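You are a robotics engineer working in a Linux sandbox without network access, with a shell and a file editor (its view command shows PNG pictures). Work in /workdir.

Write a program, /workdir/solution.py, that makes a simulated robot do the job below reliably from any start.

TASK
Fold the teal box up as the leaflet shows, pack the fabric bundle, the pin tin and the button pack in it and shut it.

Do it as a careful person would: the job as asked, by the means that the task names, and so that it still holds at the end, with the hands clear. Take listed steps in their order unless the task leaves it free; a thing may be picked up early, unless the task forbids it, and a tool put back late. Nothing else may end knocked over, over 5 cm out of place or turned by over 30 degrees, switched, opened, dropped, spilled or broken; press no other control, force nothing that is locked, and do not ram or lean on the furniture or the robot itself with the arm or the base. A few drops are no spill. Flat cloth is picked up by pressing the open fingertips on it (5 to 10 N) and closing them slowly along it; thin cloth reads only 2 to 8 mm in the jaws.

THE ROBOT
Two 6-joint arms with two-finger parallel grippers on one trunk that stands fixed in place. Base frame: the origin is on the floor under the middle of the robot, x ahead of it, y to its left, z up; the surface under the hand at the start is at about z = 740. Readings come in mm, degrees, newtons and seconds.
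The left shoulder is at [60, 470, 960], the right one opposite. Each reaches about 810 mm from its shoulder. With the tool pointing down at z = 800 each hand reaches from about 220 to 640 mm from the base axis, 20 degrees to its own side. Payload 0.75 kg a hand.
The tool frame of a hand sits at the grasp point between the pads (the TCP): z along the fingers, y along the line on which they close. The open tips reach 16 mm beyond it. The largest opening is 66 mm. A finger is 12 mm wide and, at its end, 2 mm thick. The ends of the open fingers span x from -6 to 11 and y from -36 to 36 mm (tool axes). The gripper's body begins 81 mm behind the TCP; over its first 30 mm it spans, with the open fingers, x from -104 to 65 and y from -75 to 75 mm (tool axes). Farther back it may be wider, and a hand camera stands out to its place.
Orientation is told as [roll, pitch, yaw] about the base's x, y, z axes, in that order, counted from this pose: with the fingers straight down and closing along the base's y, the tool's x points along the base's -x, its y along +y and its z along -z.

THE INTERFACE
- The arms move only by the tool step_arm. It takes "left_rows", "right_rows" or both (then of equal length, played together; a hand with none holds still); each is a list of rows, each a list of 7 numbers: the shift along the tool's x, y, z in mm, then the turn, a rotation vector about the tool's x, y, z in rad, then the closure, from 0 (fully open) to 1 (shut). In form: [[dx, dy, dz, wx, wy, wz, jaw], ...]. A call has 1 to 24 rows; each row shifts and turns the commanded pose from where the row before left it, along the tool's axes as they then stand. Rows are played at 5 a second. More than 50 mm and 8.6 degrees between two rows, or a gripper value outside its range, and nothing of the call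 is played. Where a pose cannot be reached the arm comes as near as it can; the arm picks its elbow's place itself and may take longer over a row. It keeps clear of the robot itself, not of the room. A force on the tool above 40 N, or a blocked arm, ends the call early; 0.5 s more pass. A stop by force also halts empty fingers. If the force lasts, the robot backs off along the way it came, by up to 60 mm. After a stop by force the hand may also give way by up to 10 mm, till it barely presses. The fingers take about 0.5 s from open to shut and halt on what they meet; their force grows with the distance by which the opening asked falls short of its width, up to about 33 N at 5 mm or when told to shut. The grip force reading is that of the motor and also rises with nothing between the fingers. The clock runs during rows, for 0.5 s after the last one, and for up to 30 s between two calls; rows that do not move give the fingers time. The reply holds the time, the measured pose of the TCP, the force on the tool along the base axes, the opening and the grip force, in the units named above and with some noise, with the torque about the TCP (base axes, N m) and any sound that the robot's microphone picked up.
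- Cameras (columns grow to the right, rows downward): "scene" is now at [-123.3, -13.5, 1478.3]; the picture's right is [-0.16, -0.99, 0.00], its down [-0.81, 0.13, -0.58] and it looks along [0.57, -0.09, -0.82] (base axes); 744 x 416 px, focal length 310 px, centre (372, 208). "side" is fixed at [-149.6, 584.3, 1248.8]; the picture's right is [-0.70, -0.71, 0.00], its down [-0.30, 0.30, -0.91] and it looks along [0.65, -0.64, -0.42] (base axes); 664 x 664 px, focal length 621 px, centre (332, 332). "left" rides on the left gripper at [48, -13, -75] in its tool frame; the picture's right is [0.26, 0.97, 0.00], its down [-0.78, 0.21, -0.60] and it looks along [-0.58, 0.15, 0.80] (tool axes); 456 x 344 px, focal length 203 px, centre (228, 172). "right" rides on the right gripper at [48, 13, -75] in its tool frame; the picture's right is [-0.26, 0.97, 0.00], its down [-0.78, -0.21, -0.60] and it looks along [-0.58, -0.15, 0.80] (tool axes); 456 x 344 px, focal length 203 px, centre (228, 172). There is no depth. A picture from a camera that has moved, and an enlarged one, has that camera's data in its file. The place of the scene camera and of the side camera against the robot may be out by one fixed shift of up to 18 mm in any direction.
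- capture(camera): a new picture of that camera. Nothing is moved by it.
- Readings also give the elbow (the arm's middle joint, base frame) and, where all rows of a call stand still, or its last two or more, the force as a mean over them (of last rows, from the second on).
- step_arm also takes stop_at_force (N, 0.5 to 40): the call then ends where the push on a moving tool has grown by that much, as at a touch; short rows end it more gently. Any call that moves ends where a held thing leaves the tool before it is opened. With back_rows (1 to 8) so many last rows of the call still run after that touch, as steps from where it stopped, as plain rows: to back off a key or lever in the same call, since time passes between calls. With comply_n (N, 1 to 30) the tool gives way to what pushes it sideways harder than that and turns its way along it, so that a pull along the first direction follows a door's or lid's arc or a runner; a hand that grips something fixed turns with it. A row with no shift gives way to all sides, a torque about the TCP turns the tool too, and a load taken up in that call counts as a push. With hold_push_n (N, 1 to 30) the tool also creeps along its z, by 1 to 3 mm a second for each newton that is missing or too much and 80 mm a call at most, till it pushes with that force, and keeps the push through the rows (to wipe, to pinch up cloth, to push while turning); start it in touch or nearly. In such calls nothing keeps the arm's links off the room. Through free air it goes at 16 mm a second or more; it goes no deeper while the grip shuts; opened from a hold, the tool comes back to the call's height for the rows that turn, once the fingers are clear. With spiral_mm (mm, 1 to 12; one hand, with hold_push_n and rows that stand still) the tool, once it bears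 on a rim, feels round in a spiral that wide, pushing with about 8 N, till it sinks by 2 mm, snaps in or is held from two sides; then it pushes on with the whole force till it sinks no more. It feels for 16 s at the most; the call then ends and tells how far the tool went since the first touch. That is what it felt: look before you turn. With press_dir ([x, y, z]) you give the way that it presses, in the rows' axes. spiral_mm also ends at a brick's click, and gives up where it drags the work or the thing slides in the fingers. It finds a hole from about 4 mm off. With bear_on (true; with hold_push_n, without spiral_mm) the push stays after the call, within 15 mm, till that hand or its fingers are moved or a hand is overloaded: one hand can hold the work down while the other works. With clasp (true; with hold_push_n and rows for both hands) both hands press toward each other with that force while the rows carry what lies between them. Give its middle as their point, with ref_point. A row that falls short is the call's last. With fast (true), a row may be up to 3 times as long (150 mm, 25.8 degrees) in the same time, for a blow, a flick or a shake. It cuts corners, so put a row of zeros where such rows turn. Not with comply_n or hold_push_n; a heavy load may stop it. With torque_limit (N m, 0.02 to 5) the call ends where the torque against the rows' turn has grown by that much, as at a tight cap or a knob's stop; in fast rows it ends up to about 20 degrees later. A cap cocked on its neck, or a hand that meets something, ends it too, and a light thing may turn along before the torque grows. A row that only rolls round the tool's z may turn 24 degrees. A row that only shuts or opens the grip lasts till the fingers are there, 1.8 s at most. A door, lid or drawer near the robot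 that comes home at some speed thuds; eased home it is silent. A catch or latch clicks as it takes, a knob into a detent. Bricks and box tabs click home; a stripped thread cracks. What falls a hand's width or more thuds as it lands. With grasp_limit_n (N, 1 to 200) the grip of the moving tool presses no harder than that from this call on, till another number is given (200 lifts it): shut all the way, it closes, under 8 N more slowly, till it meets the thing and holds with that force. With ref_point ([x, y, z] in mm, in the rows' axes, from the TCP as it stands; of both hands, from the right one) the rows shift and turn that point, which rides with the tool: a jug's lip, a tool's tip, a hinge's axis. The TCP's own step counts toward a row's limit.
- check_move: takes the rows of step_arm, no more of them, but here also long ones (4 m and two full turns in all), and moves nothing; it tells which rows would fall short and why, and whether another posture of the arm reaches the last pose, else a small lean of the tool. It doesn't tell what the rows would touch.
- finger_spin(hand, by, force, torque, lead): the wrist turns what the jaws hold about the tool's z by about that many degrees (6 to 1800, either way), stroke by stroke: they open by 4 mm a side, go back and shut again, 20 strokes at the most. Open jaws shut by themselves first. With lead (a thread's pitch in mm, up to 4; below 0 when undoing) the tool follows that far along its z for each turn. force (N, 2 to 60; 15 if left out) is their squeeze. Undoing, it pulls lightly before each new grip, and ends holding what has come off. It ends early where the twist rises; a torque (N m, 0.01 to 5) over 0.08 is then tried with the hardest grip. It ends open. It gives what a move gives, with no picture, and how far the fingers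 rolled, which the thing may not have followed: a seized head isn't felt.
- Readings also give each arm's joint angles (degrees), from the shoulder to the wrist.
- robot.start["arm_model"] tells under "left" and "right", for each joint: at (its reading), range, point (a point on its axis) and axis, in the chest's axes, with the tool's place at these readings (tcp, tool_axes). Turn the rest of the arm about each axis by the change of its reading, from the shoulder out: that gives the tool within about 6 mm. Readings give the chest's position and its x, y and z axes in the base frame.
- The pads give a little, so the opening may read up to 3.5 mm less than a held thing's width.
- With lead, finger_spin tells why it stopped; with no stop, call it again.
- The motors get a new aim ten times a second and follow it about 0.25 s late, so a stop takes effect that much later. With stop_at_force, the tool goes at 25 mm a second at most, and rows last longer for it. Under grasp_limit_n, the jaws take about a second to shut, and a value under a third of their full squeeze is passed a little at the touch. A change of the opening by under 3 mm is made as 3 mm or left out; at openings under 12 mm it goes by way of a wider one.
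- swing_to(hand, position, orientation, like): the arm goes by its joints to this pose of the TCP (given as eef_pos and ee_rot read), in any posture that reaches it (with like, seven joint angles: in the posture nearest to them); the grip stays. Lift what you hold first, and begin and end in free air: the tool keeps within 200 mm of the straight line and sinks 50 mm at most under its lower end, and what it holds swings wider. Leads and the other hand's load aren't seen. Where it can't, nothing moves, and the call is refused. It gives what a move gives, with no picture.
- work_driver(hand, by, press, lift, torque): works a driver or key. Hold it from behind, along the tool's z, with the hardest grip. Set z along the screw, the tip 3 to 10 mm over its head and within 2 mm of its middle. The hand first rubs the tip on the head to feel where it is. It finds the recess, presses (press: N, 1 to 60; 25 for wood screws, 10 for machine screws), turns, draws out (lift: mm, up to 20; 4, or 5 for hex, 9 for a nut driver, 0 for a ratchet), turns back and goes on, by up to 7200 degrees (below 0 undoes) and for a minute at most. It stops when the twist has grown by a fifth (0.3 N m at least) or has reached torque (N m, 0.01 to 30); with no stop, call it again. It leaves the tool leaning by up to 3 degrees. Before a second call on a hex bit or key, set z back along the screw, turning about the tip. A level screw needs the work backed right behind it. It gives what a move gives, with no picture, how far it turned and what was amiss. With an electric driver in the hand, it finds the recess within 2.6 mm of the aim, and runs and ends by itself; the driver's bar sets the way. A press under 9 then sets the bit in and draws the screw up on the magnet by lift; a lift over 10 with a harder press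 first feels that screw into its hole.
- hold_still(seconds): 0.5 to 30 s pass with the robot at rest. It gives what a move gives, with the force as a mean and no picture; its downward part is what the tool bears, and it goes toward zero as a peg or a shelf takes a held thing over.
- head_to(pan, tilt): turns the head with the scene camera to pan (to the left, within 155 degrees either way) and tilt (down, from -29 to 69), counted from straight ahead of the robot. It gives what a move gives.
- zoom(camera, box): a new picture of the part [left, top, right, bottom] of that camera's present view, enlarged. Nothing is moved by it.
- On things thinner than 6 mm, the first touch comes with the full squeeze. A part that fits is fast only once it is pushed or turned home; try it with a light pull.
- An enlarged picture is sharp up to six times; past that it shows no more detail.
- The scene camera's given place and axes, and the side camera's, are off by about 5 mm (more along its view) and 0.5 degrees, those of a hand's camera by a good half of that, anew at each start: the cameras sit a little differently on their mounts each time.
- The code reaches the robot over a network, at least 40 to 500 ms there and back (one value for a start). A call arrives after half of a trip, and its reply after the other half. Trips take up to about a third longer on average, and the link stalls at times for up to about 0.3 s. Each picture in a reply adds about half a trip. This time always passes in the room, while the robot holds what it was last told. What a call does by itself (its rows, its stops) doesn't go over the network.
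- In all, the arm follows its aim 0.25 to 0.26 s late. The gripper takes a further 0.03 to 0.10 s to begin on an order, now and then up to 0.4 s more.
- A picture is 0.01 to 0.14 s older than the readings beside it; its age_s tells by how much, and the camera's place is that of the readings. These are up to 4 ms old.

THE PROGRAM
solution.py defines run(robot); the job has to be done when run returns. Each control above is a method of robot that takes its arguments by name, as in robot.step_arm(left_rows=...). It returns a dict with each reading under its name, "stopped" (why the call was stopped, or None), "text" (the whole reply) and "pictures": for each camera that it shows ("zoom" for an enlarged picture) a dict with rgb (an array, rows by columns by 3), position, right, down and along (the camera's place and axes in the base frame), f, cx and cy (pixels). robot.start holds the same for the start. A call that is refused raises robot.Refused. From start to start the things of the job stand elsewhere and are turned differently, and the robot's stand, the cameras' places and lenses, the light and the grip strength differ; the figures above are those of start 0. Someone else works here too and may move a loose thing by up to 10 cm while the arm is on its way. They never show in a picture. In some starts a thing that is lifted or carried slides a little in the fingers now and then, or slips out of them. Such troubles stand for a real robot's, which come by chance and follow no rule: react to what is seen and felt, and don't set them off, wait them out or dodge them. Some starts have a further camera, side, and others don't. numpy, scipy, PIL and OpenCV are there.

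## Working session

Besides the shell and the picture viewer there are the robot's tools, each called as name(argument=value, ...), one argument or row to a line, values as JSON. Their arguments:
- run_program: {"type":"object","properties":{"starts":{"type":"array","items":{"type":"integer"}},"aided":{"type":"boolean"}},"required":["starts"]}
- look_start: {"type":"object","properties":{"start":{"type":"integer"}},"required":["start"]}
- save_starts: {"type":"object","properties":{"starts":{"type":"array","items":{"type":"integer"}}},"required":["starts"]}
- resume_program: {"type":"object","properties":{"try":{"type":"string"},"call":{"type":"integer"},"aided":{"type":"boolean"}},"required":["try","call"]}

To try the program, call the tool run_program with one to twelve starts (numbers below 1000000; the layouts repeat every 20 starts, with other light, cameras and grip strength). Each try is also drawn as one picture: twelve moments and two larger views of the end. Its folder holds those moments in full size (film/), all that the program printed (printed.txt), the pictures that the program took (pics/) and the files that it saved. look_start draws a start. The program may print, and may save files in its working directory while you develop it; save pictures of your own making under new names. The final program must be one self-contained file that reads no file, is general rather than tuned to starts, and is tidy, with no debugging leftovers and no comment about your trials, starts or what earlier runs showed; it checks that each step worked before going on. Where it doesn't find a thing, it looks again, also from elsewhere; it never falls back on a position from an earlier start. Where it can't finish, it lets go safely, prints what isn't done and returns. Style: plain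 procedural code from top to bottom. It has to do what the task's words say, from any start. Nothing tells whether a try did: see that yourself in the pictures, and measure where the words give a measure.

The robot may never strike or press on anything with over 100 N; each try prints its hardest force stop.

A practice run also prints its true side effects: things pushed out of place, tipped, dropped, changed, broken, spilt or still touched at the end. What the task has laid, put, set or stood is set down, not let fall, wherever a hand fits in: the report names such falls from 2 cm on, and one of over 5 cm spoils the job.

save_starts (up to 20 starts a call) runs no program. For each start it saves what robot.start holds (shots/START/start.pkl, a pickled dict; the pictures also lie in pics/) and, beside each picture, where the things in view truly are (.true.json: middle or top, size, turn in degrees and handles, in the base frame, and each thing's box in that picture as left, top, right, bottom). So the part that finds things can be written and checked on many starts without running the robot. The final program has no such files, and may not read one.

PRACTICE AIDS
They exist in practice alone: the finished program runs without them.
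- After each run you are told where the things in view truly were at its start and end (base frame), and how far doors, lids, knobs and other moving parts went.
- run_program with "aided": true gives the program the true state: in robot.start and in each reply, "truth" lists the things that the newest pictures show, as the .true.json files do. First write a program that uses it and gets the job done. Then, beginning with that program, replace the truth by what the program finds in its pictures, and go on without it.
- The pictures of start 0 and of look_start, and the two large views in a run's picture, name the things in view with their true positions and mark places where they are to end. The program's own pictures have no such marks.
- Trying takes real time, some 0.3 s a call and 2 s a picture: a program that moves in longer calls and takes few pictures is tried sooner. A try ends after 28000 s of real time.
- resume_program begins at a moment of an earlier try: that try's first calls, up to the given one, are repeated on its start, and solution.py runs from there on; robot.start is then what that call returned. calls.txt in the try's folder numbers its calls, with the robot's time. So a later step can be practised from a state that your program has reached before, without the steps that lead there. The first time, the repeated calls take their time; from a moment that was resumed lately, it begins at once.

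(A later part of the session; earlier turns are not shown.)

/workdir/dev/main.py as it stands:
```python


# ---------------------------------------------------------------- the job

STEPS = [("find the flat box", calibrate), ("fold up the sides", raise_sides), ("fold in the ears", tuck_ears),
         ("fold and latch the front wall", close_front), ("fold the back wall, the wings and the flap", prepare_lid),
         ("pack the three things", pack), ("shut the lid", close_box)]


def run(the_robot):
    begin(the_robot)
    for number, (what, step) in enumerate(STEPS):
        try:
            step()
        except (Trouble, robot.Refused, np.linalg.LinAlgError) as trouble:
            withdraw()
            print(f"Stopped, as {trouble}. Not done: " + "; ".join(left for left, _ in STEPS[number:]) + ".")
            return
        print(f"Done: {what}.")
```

```bash
cd /workdir && ls && wc -l dev/base.py dev/look.py dev/track.py dev/fold.py dev/pack.py dev/main.py && cat dev/base.py
```

```text
bak
dev
ed.py
lf.sh
lg.py
mk.py
mkfinal.py
mont.py
pic.py
pics
runs
shots
solution.py
start0
sumlog.py
  361 dev/base.py
  306 dev/look.py
  214 dev/track.py
  597 dev/fold.py
  293 dev/pack.py
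   19 dev/main.py
 1790 total
import itertools
import re

import numpy as np
import cv2
from scipy import ndimage
from scipy.optimize import least_squares
from scipy.spatial.transform import Rotation

HANDS = ("left", "right")
TABLE = 740.0
DOWN = np.diag([-1.0, 1.0, -1.0])

robot = None
state = {}


class Trouble(Exception):
    pass


# ---------------------------------------------------------------- small geometry

def turn(v):
    return cv2.Rodrigues(np.asarray(v, float))[0]


def turn_of(R):
    return Rotation.from_matrix(R).as_rotvec()


def rx(a):
    c, s = np.cos(a), np.sin(a)
    return np.array([[1, 0, 0], [0, c, -s], [0, s, c]])


def ry(a):
    c, s = np.cos(a), np.sin(a)
    return np.array([[c, 0, s], [0, 1, 0], [-s, 0, c]])


def rz(a):
    c, s = np.cos(a), np.sin(a)
    return np.array([[c, -s, 0], [s, c, 0], [0, 0, 1]])


def unit(v):
    v = np.asarray(v, float)
    return v / np.linalg.norm(v)


def wrap(a):
    return (a + np.pi) % (2 * np.pi) - np.pi


def sind(a):
    return np.sin(np.radians(a))


def cosd(a):
    return np.cos(np.radians(a))


# ---------------------------------------------------------------- arm model

SHOULDER = {"left": np.array([60.0, 470.0, 960.0]), "right": np.array([60.0, -470.0, 960.0])}
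UPPER_ARM = np.array([59.55, 0.0, 300.0])
FOREARM = 300.0
HAND = 199.7
FLANGE = np.array([[0, 0, 1.0], [0, 1, 0], [-1, 0, 0]])
TIP = np.array([3.0, 0.0, 16.0])
OPENING = 66.0
STIFFNESS = np.array([43, 265, 227, 10.4, 37, 10.4])
LIMITS = np.radians([[-175, -104, 2, -175, -105, -175], [175, 70, 178, 175, 126, 175]])


def chain(hand, q):
    """Elbow, wrist, TCP and tool axes for the joint angles q."""
    upper = rz(q[0]) @ ry(q[1])
    elbow = SHOULDER[hand] + upper @ UPPER_ARM
    fore = upper @ ry(q[2] - np.pi / 2)
    wrist = elbow + FOREARM * fore[:, 0]
    R = fore @ rx(q[3]) @ ry(q[4]) @ rx(q[5]) @ FLANGE
    return elbow, wrist, wrist + HAND * R[:, 2], R


def push_lead(hand, q, push):
    """How far the aim must lead each joint for the fingertips to push with a force and a torque (N, N mm)."""
    elbow, wrist, p, R = chain(hand, q)
    p = p + R @ TIP
    across = rz(q[0])[:, 1]
    fore = unit(wrist - elbow)
    joints = [(SHOULDER[hand], [0, 0, 1]), (SHOULDER[hand], across), (elbow, across), (wrist, fore),
              (wrist, turn(fore * q[3]) @ across), (wrist, R[:, 2])]
    return np.array([(np.cross(p - at, push[:3]) + push[3:]) @ axis for at, axis in joints]) / 1000 / STIFFNESS


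def joints_for(hand, p, R, like):
    """Joint angles of a TCP pose, in the wrist posture nearest to `like`; None if out of reach."""
    w = p - HAND * R[:, 2] - SHOULDER[hand]
    out = np.hypot(w[0], w[1])
    d = np.hypot(out, w[2])
    a = np.linalg.norm(UPPER_ARM)
    if d > a + FOREARM - 0.01:
        return None
    q0 = np.arctan2(w[1], w[0])
    rise = np.arctan2(w[2], out)
    q1 = np.pi / 2 - rise - np.arccos((a * a + d * d - FOREARM ** 2) / (2 * a * d)) - np.arctan2(UPPER_ARM[0], UPPER_ARM[2])
    dip = np.arccos((FOREARM ** 2 + d * d - a * a) / (2 * FOREARM * d)) - rise
    M = (rz(q0) @ ry(dip)).T @ R @ FLANGE.T
    wrist = np.array([np.arctan2(M[1, 0], -M[2, 0]), np.arccos(np.clip(M[0, 0], -1, 1)), np.arctan2(M[0, 1], M[0, 2])])
    both = [like[3:] + wrap(w - like[3:]) for w in (wrist, wrist * [1, -1, 1] + [np.pi, 0, np.pi])]
    return np.r_[q0, q1, dip - q1 + np.pi / 2, min(both, key=lambda w: np.abs(w - like[3:]).sum())]


def read_pose(hand, reply):
    R = Rotation.from_euler("xyz", reply[hand + "_ee_rot"], degrees=True).as_matrix() @ DOWN
    return np.array(reply[hand + "_eef_pos"], float), R


def read_joints(hand, reply):
    mirror = [-1, 1, 1, 1, 1, 1] if hand == "left" else [1, 1, 1, 1, 1, 1]
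    told = np.radians(np.array(reply[hand + "_joint angles"])[[0, 1, 3, 4, 5, 6]]) * mirror
    if hand == "left":
        told[[3, 5]] *= -1
    q = joints_for(hand, *read_pose(hand, reply), told)
    return told if q is None or abs(told[4]) < 0.1 else q


def tip_pose(hand, q):
    """Where the point between the fingertips truly is at the read joint angles q."""
    arm = state[hand]
    _, _, p, R = chain(hand, q + arm["offset"])
    return p + arm["shift"] + R @ TIP, R


def tip_joints(hand, p, R, like):
    arm = state[hand]
    q = joints_for(hand, p - arm["shift"] - R @ TIP, R, like + arm["offset"])
    return None if q is None else q - arm["offset"]


def tip(hand):
    return tip_pose(hand, state[hand]["q"])


def joint_load(hand, q):
    """Share of its usual gravity load that each joint bears; friction grows with it."""
    elbow, wrist, p, _ = chain(hand, q)
    out = np.array([np.cos(q[0]), np.sin(q[0]), 0])
    e, w, g = ((x - SHOULDER[hand]) @ out for x in (elbow, wrist, (wrist + p) / 2))
    shoulder = (0.85 * e + 0.45 * w + 0.9 * g) / 815
    bend = (0.45 * (w - e) + 0.9 * (g - e)) / 365
    return np.array([1, 0.25 + 0.75 * shoulder, 0.25 + 0.75 * bend, 1, 1, 1])


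# ---------------------------------------------------------------- moving

def begin(the_robot):
    global robot
    robot = the_robot
    state.update(reply=robot.start, fold={}, loose=CREASES, clicks=0, carrying=False, items={}, tried=[])
    for hand in HANDS:
        q = read_joints(hand, robot.start)
        state[hand] = dict(q=q, goal=q, aim=read_pose(hand, robot.start), gap=OPENING, push=np.zeros(6), way=np.zeros(6), trim=np.zeros(6),
                           lag=np.radians([[0.18, 0.8, 0.55, 0.0, 0.48, 0.3], [-0.18, -1.3, -0.85, -0.5, -0.48, 0.0]]),
                           offset=np.zeros(6), shift=np.zeros(3), mount=np.zeros(6))


def note(reply):
    state["reply"] = reply
    state["clicks"] += reply.get("heard", "").count("click")
    for hand in HANDS:
        state[hand]["q"] = read_joints(hand, reply)


def joint_lead(hand, q, way):
    """How far the aim must lead each joint to overcome its friction."""
    lag = state[hand]["lag"]
    return (lag.mean(0) + way * (lag[0] - lag[1]) / 2) * joint_load(hand, q)


def row_to(hand, q, gap, push):
    """The row that takes the aim to where the joints come to stand at q."""
    arm = state[hand]
    way = np.clip(arm["way"] + (q - arm["goal"]) / np.radians([0.1, 0.15, 0.25, 0.3, 0.3, 0.3]), -1, 1)
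    arm["trim"] = arm["trim"] * np.clip(1 - np.abs(way - arm["way"]), 0, 1) * np.exp(-np.abs(q - arm["goal"]) / 0.2)
    arm.update(way=way, goal=q, gap=gap, push=push)
    _, _, p, R = chain(hand, q + joint_lead(hand, q, way) + push_lead(hand, q, push) + arm["trim"])
    p0, R0 = arm["aim"]
    arm["aim"] = (p, R)
    return np.r_[R0.T @ (p - p0), turn_of(R0.T @ R), np.clip(1 - gap / OPENING, 0, 1)]


def split_row(row, n):
    step = turn(row[3:6] / n)
    rows, shift = [], row[:3] / n
    for _ in range(n):
        rows.append([float(x) for x in np.r_[shift, row[3:6] / n, row[6]]])
        shift = step.T @ shift
    return rows


def take_up(hand):
    """After a call that ended early: goes on from where the hand stands."""
    state[hand].update(goal=state[hand]["q"], aim=read_pose(hand, state["reply"]), way=np.zeros(6), trim=np.zeros(6), push=np.zeros(6))


def play(tracks, **options):
    """Plays lists of (joint angles, finger gap, push), of equal length for both hands; returns why it ended early."""
    rows, owner = {hand: [] for hand in tracks}, []
    for index, points in enumerate(zip(*tracks.values())):
        long = [row_to(hand, *point) for hand, point in zip(tracks, points)]
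        n = max(1 + int(max(np.linalg.norm(r[:3]) / 49, np.linalg.norm(r[3:6]) / 0.148)) for r in long)
        owner += [index] * n
        for hand, row in zip(tracks, long):
            rows[hand] += split_row(row, n)
    for k in range(0, len(owner), 24):
        note(robot.step_arm(**{hand + "_rows": rows[hand][k:k + 24] for hand in rows}, **options))
        short = [key + str(value) for key, value in state["reply"].items() if "out of reach" in key]
        stopped = state["reply"]["stopped"] or (short[0] if short else None)
        if stopped:
            held = {hand: [(state[hand]["goal"], state[hand]["gap"], state[hand]["push"])] * (owner[-1] + 1) for hand in HANDS}
            for hand in HANDS:
                take_up(hand)
            row = re.search(r"row (\d+)", stopped)
            if "left the tool" in stopped and not state["carrying"]:
                rest = owner[min(k + int(row.group(1)), len(owner) - 1)] if row else owner[-1]
                return play({hand: tracks.get(hand, held[hand])[rest:] for hand in HANDS}, **options)
            return stopped
    return None


def goal(hand):
    return (*tip_pose(hand, state[hand]["goal"]), state[hand]["gap"], state[hand]["push"])


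def lay_out(paths, speed, swivel):
    """Joint tracks along straight lines through the stations (tip point, tool axes, finger gap)."""
    last = {hand: goal(hand) for hand in paths}
    q = {hand: state[hand]["goal"] for hand in paths}
    tracks = {hand: [] for hand in paths}
    for k in range(max(map(len, paths.values()))):
        ends = {hand: path[min(k, len(path) - 1)] for hand, path in paths.items()}
        ends = {hand: (*end[:3], np.concatenate([*end[3:], np.zeros(6)])[:6]) for hand, end in ends.items()}
        twist = {hand: turn_of(last[hand][1].T @ ends[hand][1]) for hand in paths}
        n = max(1 + int(max(np.linalg.norm(ends[h][0] - last[h][0]) / speed, np.linalg.norm(twist[h]) / np.radians(swivel),
                            np.linalg.norm((ends[h][3] - last[h][3])[:3]) / 4)) for h in paths)
        for hand in paths:
            (p0, R0, g0, f0), (p1, _, g1, f1) = last[hand], ends[hand]
            for s in np.arange(1, n + 1) / n:
                q[hand] = tip_joints(hand, p0 + s * (p1 - p0), R0 @ turn(s * twist[hand]), q[hand])
                if q[hand] is None or (q[hand] < LIMITS[0]).any() or (q[hand] > LIMITS[1]).any():
                    raise Trouble(f"the {hand} hand can't reach {np.round(p1)}")
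                tracks[hand].append((q[hand], g0 + s * (g1 - g0), f0 + s * (f1 - f0)))
        last = ends
    return tracks


def learn_friction(hand):
    arm = state[hand]
    aim = joints_for(hand, *arm["aim"], arm["q"])
    if aim is None:
        return
    seen = (aim - arm["q"]) / joint_load(hand, arm["q"])
    for j in range(6):
        if abs(arm["way"][j]) == 1:
            side = int(arm["way"][j] < 0)
            arm["lag"][side, j] += 0.3 * np.clip(seen[j] - arm["lag"][side, j], -0.012, 0.012)


def settle(hands, within=1.0, tries=4):
    """Corrects the aim in free air until the fingertips stand where they should."""
    for _ in range(tries):
        tracks = {}
        for hand in hands:
            arm = state[hand]
            if np.linalg.norm(tip(hand)[0] - goal(hand)[0]) <= within:
                continue
            miss = arm["goal"] - arm["q"]
            acts = np.abs(miss) > np.radians([0.04, 0.04, 0.06, 0.12, 0.12, 0.5])
            same = miss * arm["way"] > 0
            before = joint_lead(hand, arm["goal"], arm["way"])
            arm["way"] = np.where(acts, np.sign(miss), arm["way"])
            change = joint_lead(hand, arm["goal"], arm["way"]) - before
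            arm["trim"] = np.where(acts, np.where(same, arm["trim"] + miss - change, -0.12 * change), arm["trim"])
            tracks[hand] = [(arm["goal"], arm["gap"], arm["push"])] * 2
        if not tracks:
            return
        play(tracks)


def posture(hand, p, R):
    """The usual joint angles for a pose of the fingertips; None if there are none."""
    q = tip_joints(hand, p, R, np.radians([0, 0, 0, 0, 60, 0]))
    if q is not None and q[4] < 0 and abs(q[3]) > np.pi / 3:
        q = tip_joints(hand, p, R, q * [1, 1, 1, 1, -1, 1] + [0, 0, 0, np.pi, 0, np.pi])
    if q is not None:
        q = wrap(q)
    return None if q is None or (q < LIMITS[0]).any() or (q > LIMITS[1]).any() else q


def lay_out_by_joints(paths, speed):
    """Joint tracks that go from station to station with all joints turning evenly."""
    last = {hand: (state[hand]["goal"], state[hand]["gap"]) for hand in paths}
    tracks = {hand: [] for hand in paths}
    for k in range(max(map(len, paths.values()))):
        ends = {}
        for hand, path in paths.items():
            p, R, gap = path[min(k, len(path) - 1)][:3]
            ends[hand] = (posture(hand, p, R), gap)
            if ends[hand][0] is None:
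                raise Trouble(f"the {hand} hand can't reach {np.round(p)}")
        n = max(1 + int(max(np.linalg.norm(tip_pose(h, ends[h][0])[0] - tip_pose(h, last[h][0])[0]) / speed,
                            np.abs(ends[h][0] - last[h][0]).max() / 0.14)) for h in paths)
        for hand in paths:
            (q0, g0), (q1, g1) = last[hand], ends[hand]
            tracks[hand] += [(q0 + s * (q1 - q0), g0 + s * (g1 - g0), np.zeros(6)) for s in np.arange(1, n + 1) / n]
        last = ends
    return tracks


def move(speed=35, swivel=7, within=None, swing=False, **paths):
    """Takes the named hands through their stations, by `speed` mm and `swivel` degrees a row; other names go to step_arm."""
    options = {k: paths.pop(k) for k in list(paths) if k not in HANDS}
    paths = {hand: path if isinstance(path, list) else [path] for hand, path in paths.items()}
    tracks = lay_out_by_joints(paths, speed) if swing else lay_out(paths, speed, swivel)
    if within:
        for track in tracks.values():
            track.append(track[-1])
    stopped = play(tracks, **options)
    if stopped:
        raise Trouble(stopped)
    if within:
        for hand in paths:
            learn_friction(hand)
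        settle(list(paths), within)


def axes(along, across):
    """Tool axes with the fingers along `along` and closing as nearly as can be along `across`."""
    z = unit(along)
    y = unit(np.asarray(across, float) - z * (z @ across))
    return np.array([np.cross(y, z), y, z]).T


def leaning(hand, p, lean, roll=0):
    """Tool axes at p whose top leans toward the hand's own shoulder, rolled about the fingers."""
    heading = np.arctan2(*(p - SHOULDER[hand])[1::-1])
    return rz(heading) @ ry(np.radians(-lean)) @ DOWN @ rz(np.radians(roll))


def wrist_reach(hand, p, R):
    return np.linalg.norm(p - (HAND + TIP[2]) * R[:, 2] - SHOULDER[hand])


def felt_force(hand):
    """The force at the fingertips that explains best why the joints fall short of their goal."""
    arm = state[hand]
    leads = np.array([push_lead(hand, arm["goal"], f) for f in np.eye(6)[:3]]).T
    return np.r_[np.linalg.lstsq(leads, arm["goal"] - arm["q"], rcond=None)[0], 0, 0, 0]
```

```bash
cd /workdir && cat dev/fold.py
```

```text
# ---------------------------------------------------------------- hands on the box

SIDES = {1: "near", -1: "far"}
ENDS = {-1: "front", 1: "back"}
SIDE_HINGE = 81.5
WALL = 51.0
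FRONT_HINGE = -86.6
FRONT_LENGTH = 106.4
SANDWICH = -83.3
LID_HINGE = 137.4
LID_LENGTH = 163.4
WING_HINGE = 77.2
EAR_IN = 74
LATCHED = {"front": 90, "top": 81, "inner": 99, "near side": 89, "far side": 89, "near front ear": 90, "far front ear": 90}
LID_SPOT = np.array([400.0, 15.0, np.radians(182)])


def on_box(*p):
    return state["box"][0] + state["box"][1] @ np.array(p, float)


def along_box(*v):
    return state["box"][1] @ np.array(v, float)


def folded(name):
    return state["fold"].get(name, 0.0)


def tool_on_box(lean_x, lean_y, across):
    """Tool axes whose top leans toward the box's +x and +y by these angles; the fingers close along `across`."""
    return axes(along_box(-np.tan(np.radians(lean_x)), -np.tan(np.radians(lean_y)), -1), along_box(*across))


def finger_at(point, R, gap, outward, depth=0):
    """The station that has the inner face of the finger on the `outward` side at `point`, `depth` above its end."""
    side = np.sign(R[:, 1] @ outward)
    return point - side * R[:, 1] * (gap / 2 + 0.07 * depth) + depth * R[:, 2], R, gap


def lifted(station, by):
    return station[0] + [0, 0, by], *station[1:3]


def pushing(station, *force):
    return *station[:3], along_box(*force)


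def aloft(hand, station, height, least=0):
    """A station `height` over the table above the given one, drawn in where the arm would be stretched out."""
    p, R, gap = lifted(station, max(least, TABLE + height - station[0][2]))
    return p + unit((SHOULDER[hand] - p) * [1, 1, 0]) * max(0, wrist_reach(hand, p, R) - 580), R, gap


def come_over(above=8, within=1.5, height=115, **stations):
    """Brings hands by a high way to `above` over their stations."""
    move(**{hand: aloft(hand, s, height, above) for hand, s in stations.items()}, swing=True, speed=45)
    move(**{hand: lifted(s, above) for hand, s in stations.items()}, within=within)


def park(*hands, height=120):
    """Takes the load off the hands, lifts them straight up and takes them out of the scene camera's way."""
    here = {hand: (*tip(hand), state[hand]["gap"]) for hand in hands}
    move(**{hand: [s, aloft(hand, s, height, 10)] for hand, s in here.items()}, speed=25)
    move(**{hand: rest_station(hand) for hand in hands}, swing=True, speed=45)


def pin_station(hand, x, y, lean_x, lean_y, gap=6):
    return on_box(x, y, CARD + 1.5), tool_on_box(lean_x, lean_y, (1 if hand == "left" else -1, 0, 0)), gap


def hold_down(hand, station, force=18, sideways=0):
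    move(**{hand: [station, pushing(station, sideways, 0, -force)]}, speed=8)


def wait(seconds):
    note(robot.hold_still(seconds=seconds))


def let_go(hand, gap=36):
    p, R = tip(hand)
    move(**{hand: [(p, R, state[hand]["gap"])] + [(p, R, gap)] * 2}, grasp_limit_n=200)


def withdraw():
    """Loosens both grips, draws the fingers back along themselves and takes the hands away."""
    state["carrying"] = False
    for _ in range(4):
        try:
            for hand in HANDS:
                if not at_rest(hand):
                    let_go(hand, min(OPENING, state["reply"][hand + "_width"] + 14))
            for hand in HANDS:
                if not at_rest(hand):
                    p, R = tip(hand)
                    move(**{hand: (p - 55 * R[:, 2], R, state[hand]["gap"])}, speed=12)
                    park(hand, height=150)
            return
        except Trouble:
            continue


def repeat_until(done, step, what, tries=3):
    """Does a step until it has worked; after a mishap it takes the hands away and looks at the whole box anew."""
    for _ in range(tries):
        if done():
            return
        try:
            step()
        except Trouble as trouble:
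            debug(f"MISHAP {trouble}"[:90])
            print(f"A step failed and is taken up again: {trouble}")
            withdraw()
            locate(*state["loose"])
    if not done():
        raise Trouble(what)


# ---------------------------------------------------------------- sides and ears

def side_of(side):
    return SIDES[side] + " side"


def tip_up(side):
    """Pins the opposite side panel and tips the blank up by this side's edge, so that the pinned crease takes a set."""
    keep_at_spot(14)
    hand, other, y, lean, grip, top = ("right", "left", 0, 0, 5, 38) if side > 0 else ("left", "right", -20, -27, 3, 46)
    R = tool_on_box(side * 9, lean, (-1, 0, 0))
    low = 0.4 - 5 * sind(lean)
    raised = WALL * sind(max(folded(side_of(side)), 0))
    depth = np.clip(raised - low, 0, 12)
    span = np.array([2 * SIDE_HINGE + np.sqrt(WALL ** 2 - raised ** 2), max(raised, low)])

    def edge(angle, inward=0, up=0, out=0):
        x, z = rz(np.radians(angle))[:2, :2] @ (span + [out, 0])
        station = finger_at(on_box(side * (x - SIDE_HINGE), y, z), R, 50, along_box(side, 0, 0), depth)
        return pushing(station, -side * (inward * cosd(angle) + up * sind(angle)), 0, up * cosd(angle) - inward * sind(angle))

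    pin = pin_station(other, -side * 90, y, *((-8, -28) if side > 0 else (16, 8)))
    come_over(within=1, **{hand: edge(0, out=10), other: pin})
    hold_down(other, pin, 20)
    down = -3.0 * (depth < 12)
    move(**{hand: edge(0, 0, down, 10)}, speed=4)
    move(**{hand: [edge(0, grip / 2, down), edge(0, grip, down / 2)], other: pushing(pin, side * grip * 0.7, 0, -20)}, speed=3)
    move(**{hand: [edge(3, grip, 0.5)] + [edge(a, grip, 1.5) for a in np.linspace(12, top, 4)]}, speed=9)
    debug("tipped")
    wait(2)
    move(**{hand: [edge(top - 15, grip / 2), edge(top / 3, 1), edge(2, 1), edge(2, out=14)], other: pushing(pin, 0, 0, -20)}, speed=10)
    park(*HANDS)
    locate("near side", "far side")


def fold_side(side):
    """Gets a finger under the raised edge of a side and folds it well past upright, for it springs back."""
    keep_at_spot(20)
    hand, other, y, lean = ("right", "left", 10, 15) if side > 0 else ("left", "right", -20, -28)
    R = tool_on_box(side * 10, lean, (-1, 0, 0))
    name, start = side_of(side), folded(side_of(side))
    first = np.clip(WALL * sind(start) - 0.4 - 5 * sind(abs(lean)), 0, 14)

    def against(angle, force=1.0, out=0):
        depth = np.interp(angle, [35, 60, 70, 90], [first, 14, 14, 0])
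        point = on_box(*on_panel(name, {name: angle}, (side * np.interp(angle, [70, 90], [132.5, 116.5]), y, 0)))
        station = finger_at(point + along_box(side * out, 0, 0), R, 30 + 2 * out, along_box(side, 0, 0), depth)
        return pushing(station, -side * force * sind(max(angle, 60)), 0, force * cosd(max(angle, 60)))

    pin = pin_station(other, -35, -30, 0, -30) if side > 0 else pin_station(other, 50, -5, 15, 22)
    come_over(within=1, **{hand: against(start, 0, 10), other: pin})
    hold_down(other, pin, 16, side)
    move(**{hand: [pushing(against(start, 0, 10), 0, 0, -1), pushing(against(start), -side * 2, 0, -1)]}, speed=4)
    move(**{hand: [against(a, 2 if a < 50 else 1) for a in np.linspace(start + 10, 150, 9)]}, speed=6)
    debug("side")
    wait(7)
    move(**{hand: [against(110, 0), against(85, 0), lifted(against(80, 0), 30)]}, speed=15)
    park(*HANDS)
    locate("near side", "far side", expect={name: 80})


def raise_sides():
    repeat_until(lambda: folded("far side") > 5, lambda: tip_up(1), "the far side can't be lifted", 5)
    repeat_until(lambda: folded("near side") > 5, lambda: tip_up(-1), "the near side can't be lifted", 4)
    for side in (-1, 1):
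        repeat_until(lambda: folded(side_of(side)) > 70, lambda: fold_side(side), f"the {side_of(side)} isn't up")


def ear_of(side, end):
    return f"{SIDES[side]} {ENDS[end]} ear"


def ear_station(side, end, angle):
    """The outer finger low against an ear that is folded by `angle`."""
    ear = ear_of(side, end)
    R = tool_on_box(0 if end < 0 else 5, end * 22, (-1, 0, 0))
    point = on_box(*on_panel(ear, {side_of(side): 86, ear: angle}, (side * 96, end * 125, 0)))
    point = point + along_box(0, end * 5 * min(angle / 20, 1), 0)
    return pushing(finger_at(point, R, 30, along_box(side, 0, 0)), -0.5 * side * cosd(angle), -0.5 * end * sind(angle), 0)


def fold_ears(end):
    """Sweeps those ears of one end that aren't in yet well past square, while the other hand holds the floor."""
    keep_at_spot(30)
    hand, other = ("left", "right") if end < 0 else ("right", "left")
    pin = pin_station(other, 0, 22, 0, 22, 46) if end < 0 else pin_station(other, 0, -30, 0, -25, 46)
    come_over(**{other: pin})
    hold_down(other, pin)
    for side in SIDES:
        if folded(ear_of(side, end)) < EAR_IN:
            wide = finger_at(on_box(side * 114, end * 124, 17), ear_station(side, end, 0)[1], 54, along_box(side, 0, 0))
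            come_over(48, 3, 90, **{hand: wide})
            move(**{hand: [wide] + [ear_station(side, end, a) for a in (0, 25, 50, 75, 100, 120, 141)]}, speed=7)
            wait(5)
            move(**{hand: [ear_station(side, end, a)[:3] for a in (105, 70)] + [lifted(ear_station(side, end, 65), 60)]}, speed=15)
    park(*HANDS)
    ears = [ear_of(side, end) for side in SIDES]
    locate("near side", "far side", *[ear_of(side, end) for side in SIDES for end in ENDS], expect=dict.fromkeys(ears, 82))


def tuck_ears():
    for end in (1, -1, 1):
        repeat_until(lambda: min(folded(ear_of(side, end)) for side in SIDES) >= EAR_IN, lambda: fold_ears(end),
                     f"the {ENDS[end]} ears aren't in")


# ---------------------------------------------------------------- the front wall

def near_wall_station(gap=0, x=SIDE_HINGE):
    return on_box(x, 30, 28), tool_on_box(0, 20, (-1, 0, 0)), gap


def pinch_near_wall():
    """Takes the near side between the right fingers, stands it upright and holds the tray down by it."""
    if not at_rest("right"):
        return
    keep_at_spot(30)
    x = SIDE_HINGE + 26 / np.tan(np.radians(np.clip(folded("near side"), 60, 90)))
    come_over(50, 2, right=near_wall_station(50, x + 3))
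    move(right=[near_wall_station(50, x + 3), near_wall_station(24, x)], speed=12, within=1.5)
    move(right=[near_wall_station(0, x)] * 4, grasp_limit_n=20)
    move(right=near_wall_station(), speed=3, within=1)
    if not 0.5 < state["reply"]["right_width"] < 8:
        raise Trouble("the near side isn't between the fingers")


def raise_front():
    """Lifts the tray's front off the table, gets a finger under the front panels and folds them upright."""
    pinch_near_wall()
    R = tool_on_box(0, -40, (0, -1, 0))
    held = near_wall_station()

    def under(point, depth=0):
        return finger_at(point, R, OPENING, along_box(0, -1, 0), depth)

    def against(angle, force=0.6):
        depth = np.interp(angle, [46, 60], [16, 0])
        length = FRONT_LENGTH - np.interp(angle, [46, 60], [0, 20])
        point = on_box(*on_panel("front", {"front": angle}, (25, FRONT_HINGE - length, 0)))
        return pushing(under(point, depth), 0, force * sind(angle), force * cosd(angle))

    come_over(6, left=under(on_box(25, -206, 7)))
    move(right=(held[0] + [0, 0, 14], turn(along_box(np.radians(-5), 0, 0)) @ held[1], 0), speed=3, within=1.5)
    debug("lifted")
    move(left=[under(on_box(25, -206, 7)), under(on_box(25, -181, 7))], speed=5)
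    move(left=against(10, 0), right=[held, pushing(held, 0, 0, -20)], speed=3)
    debug("lowered")
    move(left=[against(a) for a in (20, 33, 46, 60, 75, 89)], speed=7)
    debug("front up")
    wait(4)
    move(left=[against(60, 0), under(on_box(25, -175, 120))], speed=15)
    park("left", height=150)
    locate("front", "top", "inner", "near side", "far side", expect={"front": 42, "near side": 90})


def roll_over():
    """Folds the wall top over the ears, with both sides held upright, and the inner wall down against the front wall."""
    pinch_near_wall()
    held = tip("right")[0] * [1, 1, 0] + goal("right")[0] * [0, 0, 1], *goal("right")[1:3]
    move(right=pushing(held, 0, 0, -20))

    def finger(x, y, z, gap, force=(0, 0, 0), lean=(-28, -24), roll=0):
        across = (-cosd(roll), -sind(roll), 0)
        return pushing(finger_at(on_box(x, y, z), tool_on_box(*lean, across), gap, -along_box(*across)), *force)

    press = (0, 0, -1.5)
    come_over(0, 2, 130, left=finger(-50, -180, 56, 66))
    move(left=[finger(-50, -140, 58, 66, (0, 0.5, 0)), finger(-50, -110, 71, 66, (0, 0.7, 0)), finger(-48, -93, 71, 66, (0, 1.2, 0))],
         right=pushing(held, -2.5, -2.2, -20), speed=5)
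    debug("wall up")
    move(left=[finger(-35, -91, 71, 52, (1, 1.2, 0))] * 2, speed=3)
    debug("side in")
    move(left=[finger(-35, -70, 67, 52, (1, 1, -1)), finger(-35, -60, 58, 52, (1, 0.5, -2))], speed=3)
    debug("top over")
    locate("top", "inner", expect={"front": 91, "top": 35, "near side": 92, "far side": 92, "near front ear": 90, "far front ear": 90})
    if folded("top") + folded("inner") < 40:
        raise Trouble("the wall top doesn't fold")
    move(left=[finger(-38, -60, 56, 66, press), finger(-38, -60, 54, 66, press, (-24, -22), 10), finger(-44, -60, 54, 66, press, (-18, -18), 45),
               finger(-44, -60, 52, 56, press, (-8, -12), 90)], right=pushing(held, 0, -1, -20), speed=5)
    debug("rolled")
    move(left=[finger(-44, -57, 42, 44, press, (-6, -10), 90), finger(-44, -56, 34, 36, press, (-6, -6), 90),
               finger(-44, -56, 20, 34, press, (-6, -2), 90), finger(-44, -56, 6, 33, (0, 0, -1), (-6, 0), 90)], speed=4)
    debug("floor")
    move(left=[finger(-44, -64, 6, 25, lean=(-6, 0), roll=90), finger(-44, -72, 6, 17, lean=(-6, 0), roll=90)], speed=2)
    squeeze_walls()


def squeeze_walls():
    """Squeezes the inner wall against the front wall, so that its tabs stand over their slots, then holds it lightly."""
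    station = (on_box(-44, SANDWICH, 6), tool_on_box(-6, 0, (0, -1, 0)), 0)
    for force in (18, 28, 28):
        move(left=[station] * 6, grasp_limit_n=force)
        debug(f"squeezed {force}")
        if state["reply"]["left_width"] < 11:
            move(left=[pushing(station, 0, 0, -3)] * 2, grasp_limit_n=6)
            return
    raise Trouble("the inner wall doesn't come upright")


def press_tabs_home():
    let_go("right")
    park("right")
    locate("front", "top", "inner", "near side", "far side", expect={"front": 90, "top": 75, "inner": 103, "near side": 90, "far side": 89})
    top = (on_box(62, SANDWICH + 1, 54), tool_on_box(22, 16, (1, 0, 0)), 2)
    move(right=(on_box(85, 30, 110), *top[1:]), swing=True)
    come_over(12, 1, 95, right=top)
    clicks = state["clicks"]
    for most in (22, 27, 27):
        move(right=[top] + [pushing(top, 0, 0, -force) for force in (8, *np.linspace(12, most, 6), most, most, most, 10, 0)], speed=3)
        debug(f"press {most}")
        if state["clicks"] >= clicks + 2:
            break
    park("right", height=100)
    let_go("left", 40)
    park("left")
    locate("front", "top", "inner", "near side", "far side", expect=LATCHED)


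def latched():
    """Unless the tabs hold it, the front wall springs back."""
    return folded("front") > 84 and folded("top") + folded("inner") > 140


def close_front():
    repeat_until(lambda: folded("front") > 20, raise_front, "the front wall can't be raised")
    repeat_until(latched, lambda: (roll_over(), press_tabs_home()), "the front wall isn't latched", 4)
    state["fold"].update(LATCHED)
    state["loose"] = [name for name in CREASES if name not in LATCHED]


# ---------------------------------------------------------------- back wall, wings and flap

def on_lid(x, length, above=0, back=None, lid=None):
    """A point `length` from the lid's crease and `above` its middle plane, on the side that ends up inside."""
    angles = {"back": folded("back") if back is None else back, "lid": folded("lid") if lid is None else lid}
    return on_box(*on_panel("lid", angles, (x, LID_HINGE + length, CARD / 2 + above)))


def tool_on_lid(rise, skew=0, roll=0):
    """Tool axes that point down along a panel rising by `rise` and close across its faces."""
    up, face = along_box(0, cosd(rise), sind(rise)), along_box(0, -sind(rise), cosd(rise))
    return turn(up * np.radians(roll)) @ axes(-cosd(skew) * up - sind(skew) * along_box(1, 0, 0), face)


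def locate_lid(*more, expect={}):
    locate("back", "lid", "flap", "near back ear", "far back ear", *more, expect=expect)


def front_wall_station(box, gap=0, tilt=0):
    """The left fingers round the finished front wall of a box, tipped by `tilt` about its front edge."""
    origin, B = box
    T, edge = rx(np.radians(tilt)), np.array([0, -88.0, 0])
    return origin + B @ (edge + T @ ([0, SANDWICH, 14] - edge)), B @ T @ axes([0, 0, -1], (0, -1, 0)), gap


def pinch_front_wall():
    come_over(60, left=front_wall_station(state["box"], 40))
    move(left=[front_wall_station(state["box"], 40), front_wall_station(state["box"], 22)], speed=12, within=1)
    move(left=[front_wall_station(state["box"])] * 4, grasp_limit_n=20)
    if not 4 < state["reply"]["left_width"] < 18:
        raise Trouble("the front wall isn't between the fingers")
    move(left=front_wall_station(blank_frame(LID_SPOT)), speed=8, swivel=3, within=1.5)
    state["box"] = blank_frame(LID_SPOT)


def lift_lid():
    """Tips the tray so that the lid leaves the table, and sets it down again with a finger under the lid."""
    def hook(y, z):
        return finger_at(on_box(0, y, z), tool_on_box(0, 48, (0, -1, 0)), 60, along_box(0, 1, 0))

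    pinch_front_wall()
    move(left=front_wall_station(state["box"], tilt=18), speed=4, swivel=4, within=1.5)
    debug("tilted")
    move(right=hook(385, 70), swing=True)
    move(right=[hook(372, 10), hook(318, 10), hook(315, 50)], speed=10)
    move(left=pushing(front_wall_station(state["box"]), 0, 0, -10), speed=4)
    debug("down")
    move(right=[hook(300, 90), hook(268, 118), hook(236, 137)], speed=10)
    wait(2)
    debug("hooked")
    move(right=[hook(272, 112), hook(305, 85), hook(330, 45), hook(385, 45)], speed=15)
    let_go("left")
    park(*HANDS)
    locate_lid(expect={"back": 8, "lid": 18})


def pin_tray():
    if not at_rest("left"):
        return
    pin = pin_station("left", 0, 35, 0, -32, OPENING)
    come_over(8, 2, left=pin)
    hold_down("left", pin, 20)


def reach_for_lid(station):
    """Brings the right hand to a station beyond the lid's end by a way that stays behind the lid."""
    move(right=(station[0] + along_box(0, 40, 40), *station[1:3]), swing=True)
    move(right=station, within=3)


def leave_lid():
    p, R = tip("right")
    move(right=(p + along_box(0, 30, 30), R, state["right"]["gap"]))
    move(right=rest_station("right"), swing=True, speed=45)


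def raise_back():
    """Pinches the lid and pulls it up taut, which folds the back wall rather than the lid's weaker crease."""
    pin_tray()
    back, lid = folded("back"), folded("lid")

    def grip(back, lid, gap=0, pull=0, length=150):
        station = on_lid(0, length, 0, back, lid), tool_on_lid(max(back + lid, 24), 16), gap
        return pushing(station, 0, pull * cosd(back + lid), pull * sind(back + lid))

    reach_for_lid(grip(back, lid, 56, length=228))
    move(right=[grip(back, lid, 50), grip(back, lid, 14)], speed=15, within=2)
    move(right=[grip(back, lid)] * 3, grasp_limit_n=200)
    move(right=[grip(b, 12, pull=4) for b in np.linspace(back + 15, 91, 4)], speed=10)
    debug("back up")
    wait(4)
    move(right=[grip(70, 15), grip(48, 18), grip(48, 18, 50), grip(42, 18, 50)], speed=12)
    move(right=grip(42, 18, 56, length=228), speed=20)
    leave_lid()
    locate_lid(expect={"back": 38, "lid": 15})


def wing_of(side):
    return SIDES[side] + " wing"


def roll_wing(side):
    """Pinches a wing and turns it about its crease."""
    pin_tray()
    rise = folded("back") + folded("lid")
    start = folded(wing_of(side))

    def wing(angle, gap=0, length=126, out=32):
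        return on_lid(side * (WING_HINGE + out * cosd(angle)), length, out * sind(angle)), tool_on_lid(rise, side * angle / 6, -side * angle), gap

    reach_for_lid(wing(start, 50, 225, 40))
    move(right=[wing(start, 50, 160, 40), wing(start, 30)], speed=25, within=2)
    move(right=[wing(start)] * 4, grasp_limit_n=8)
    move(right=[wing(a) for a in np.linspace(start, 122, 5)], speed=6)
    wait(2)
    move(right=[wing(100), wing(82), wing(77, 20), wing(72, 20), wing(72, 20, 165), wing(72, 20, 225)], speed=15, grasp_limit_n=200)
    leave_lid()
    locate_lid(wing_of(side), expect={wing_of(side): 66})


def sweep_wing(side):
    """With one finger behind the lid, wipes the half-folded wing down onto it with the other."""
    pin_tray()
    R = tool_on_lid(folded("back") + folded("lid"))

    def jaws(x, gap, behind, length=118):
        return on_lid(side * x, length, gap / 2 - CARD / 2 - behind), R, gap

    reach_for_lid(jaws(132, 46, 17, 215))
    move(right=jaws(125, 46, 17), speed=20, within=2)
    move(right=[pushing(s, -1.5 * side, 0, 0) for s in (jaws(100, 46, 17), jaws(75, 44, 14), jaws(48, 36, 2))] + [jaws(44, 22, 0)] * 2, speed=6)
    debug("swept")
    wait(4)
    move(right=[jaws(50, 40, 0), jaws(55, 62, 6), jaws(55, 62, 6, 228)], speed=20)
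    leave_lid()
    locate_lid(wing_of(side), expect={wing_of(side): 87})


def fold_flap():
    pin_tray()
    rise, start = folded("back") + folded("lid"), folded("flap")

    def flap(angle, gap=0, out=26):
        return on_lid(0, LID_LENGTH + out * cosd(angle), out * sind(angle)), tool_on_lid(rise + angle, 15 + 25 * (angle / 120) ** 2), gap

    reach_for_lid(flap(start, 50, 70))
    move(right=flap(start, 30), speed=20, within=2)
    move(right=[flap(start)] * 4, grasp_limit_n=8)
    move(right=[flap(a) for a in np.linspace(start, 120, 5)], speed=6)
    debug("flap")
    wait(4)
    move(right=[flap(95), flap(78), flap(73, 20), flap(68, 24), flap(68, 24, 70)], speed=15, grasp_limit_n=200)
    move(right=lifted(goal("right"), 40))
    leave_lid()
    locate_lid(expect={"flap": 67})


def prepare_lid():
    repeat_until(lambda: folded("back") + folded("lid") > 17, lift_lid, "the lid can't be lifted off the table")
    repeat_until(lambda: folded("back") > 22, raise_back, "the back wall can't be raised")
    for side in SIDES:
        repeat_until(lambda: folded(wing_of(side)) > 50, lambda: roll_wing(side), f"the {wing_of(side)} can't be folded")
        repeat_until(lambda: folded(wing_of(side)) > 80, lambda: sweep_wing(side), f"the {wing_of(side)} doesn't stay folded")
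    repeat_until(lambda: folded("flap") > 55, fold_flap, "the flap doesn't stay folded")
    park("left")
    locate_lid()


# ---------------------------------------------------------------- shutting

def cradle(ajar, force, back_off=0):
    """The lower right finger behind the upright back wall, the upper one on the lid, which is `ajar` degrees open."""
    rise = np.degrees(np.arccos((1.5 - 1.5 * sind(ajar) + 16.4 * cosd(ajar)) / 64)) - ajar
    return behind(on_box(0, 89 + back_off, 36), rise, 64, -1, force)


def behind(point, rise, gap, finger, force=0):
    return pushing(finger_at(point, tool_on_box(0, 90 - rise, (0, -1, 0)), gap, along_box(0, 0, finger)), 0, -force, 0)


def cradle_lid():
    """Pushes the back wall upright and the lid over the tray, while the left fingers keep the tray from sliding."""
    back, lid = folded("back"), folded("lid")
    R = tool_on_box(0, -45, (0, -1, 0))
    come_over(0, 3, 95, left=(on_box(0, -105, 44), R, 0))
    move(left=(on_box(0, -90.5, 44), R, 0), speed=10, within=1)
    first = behind(on_lid(0, 75, -14), 18, 14, 1) if lid < 30 else cradle(55, 0, 75)
    move(right=(first[0] + along_box(0, 130, 60), *first[1:3]), swing=True)
    move(right=[(first[0] + along_box(0, 70, 0), *first[1:3]), first], within=3)
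    steps = zip(np.linspace(back, 90, 4)[1:3], (66, 58), (20, 22), (44, 64))
    debug("behind")
    if lid < 30:
        move(right=[behind(on_lid(0, length, -2.5, b, lid + 2), rise, gap, 1, 0.4) for b, length, rise, gap in steps], speed=7)
    debug("risen")
    move(right=[cradle(ajar, 0.8) for ajar in np.linspace(60 if lid < 30 else 50, 28, 4)], speed=6, swivel=3)
    debug("cradled")
    move(right=cradle(28, 0.3), left=[(on_box(0, -120, 70), R, 0), (on_box(0, -135, 130), R, 0)])


def shut_lid():
    """One left finger pushes the flap in; the other leads the lid down, and goes on alone once the flap is behind the wall."""
    def on_flap(ajar, angle, lean, force=0, out=0):
        point = on_panel("flap", {"back": 90, "lid": 90 - ajar, "flap": angle}, (0, LID_HINGE + LID_LENGTH + 22, -out))
        return pushing(finger_at(on_box(*point), tool_on_box(0, -lean, (0, -1, 0)), 38, along_box(0, -1, 0)), 0, force * cosd(20), -force * sind(20))

    cradle_lid()
    flap = folded("flap")
    move(left=on_flap(31, flap, 30, out=14), within=1.5)
    debug("at flap")
    move(right=[cradle(28, 0.3), cradle(28, 1.5), cradle(28, 2), cradle(28, 2)],
         left=[on_flap(31, flap, 30), on_flap(31, flap + 7, 30, 1.5), on_flap(30, 90, 25, 2), on_flap(28, 102, 14, 2)], speed=4, swivel=3)
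    debug("flap in")
    move(left=[on_flap(22, 102, 15, 2), on_flap(16, 100, 21, 2), on_flap(11, 98, 26, 2)], speed=4, swivel=3)
    debug("lowered")
    move(right=cradle(28, 0.8), left=[on_shut_lid(10, 12, 40), on_shut_lid(10, 12, 60), pushing(on_shut_lid(0, 12, 60), 0, 0, -4)], speed=4, swivel=4)
    debug("pressed")
    move(right=cradle(28, 0, 50))
    park(*HANDS)
    locate("back", "lid", expect={"back": 88, "lid": 92, "flap": 88})


def on_shut_lid(ajar, lean, gap):
    return finger_at(on_lid(0, 130, -CARD / 2, 90, 90 - ajar), tool_on_box(0, -lean, (0, -1, 0)), gap, along_box(0, 1, 0))


def press_lid():
    come_over(0, 2, 120, left=on_shut_lid(25, 20, 0))
    move(left=[on_shut_lid(10, 20, 0), pushing(on_shut_lid(0, 20, 0), 0, 0, -6)], speed=5)
    debug("pressed")
    park("left")
    locate("back", "lid", expect={"back": 88, "lid": 92})


def close_box():
    repeat_until(lambda: folded("back") > 80 and folded("lid") > 70, shut_lid, "the lid doesn't go in")
    repeat_until(lambda: folded("back") + folded("lid") > 177, press_lid, "the lid isn't quite shut")
    if min(folded(name) for name in ("flap", "near wing", "far wing")) < 60:
        raise Trouble("the flap or a wing sticks out")


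def keep_at_spot(within):
    """Slides the box back to where both hands reach it, if it has strayed."""
    for _ in range(3):
        if off_spot(box_place()) < within:
            return
        drag_blank(box_place())
        locate(expect_place=SPOT)
    raise Trouble("the box can't be slid to where both hands reach it")
```

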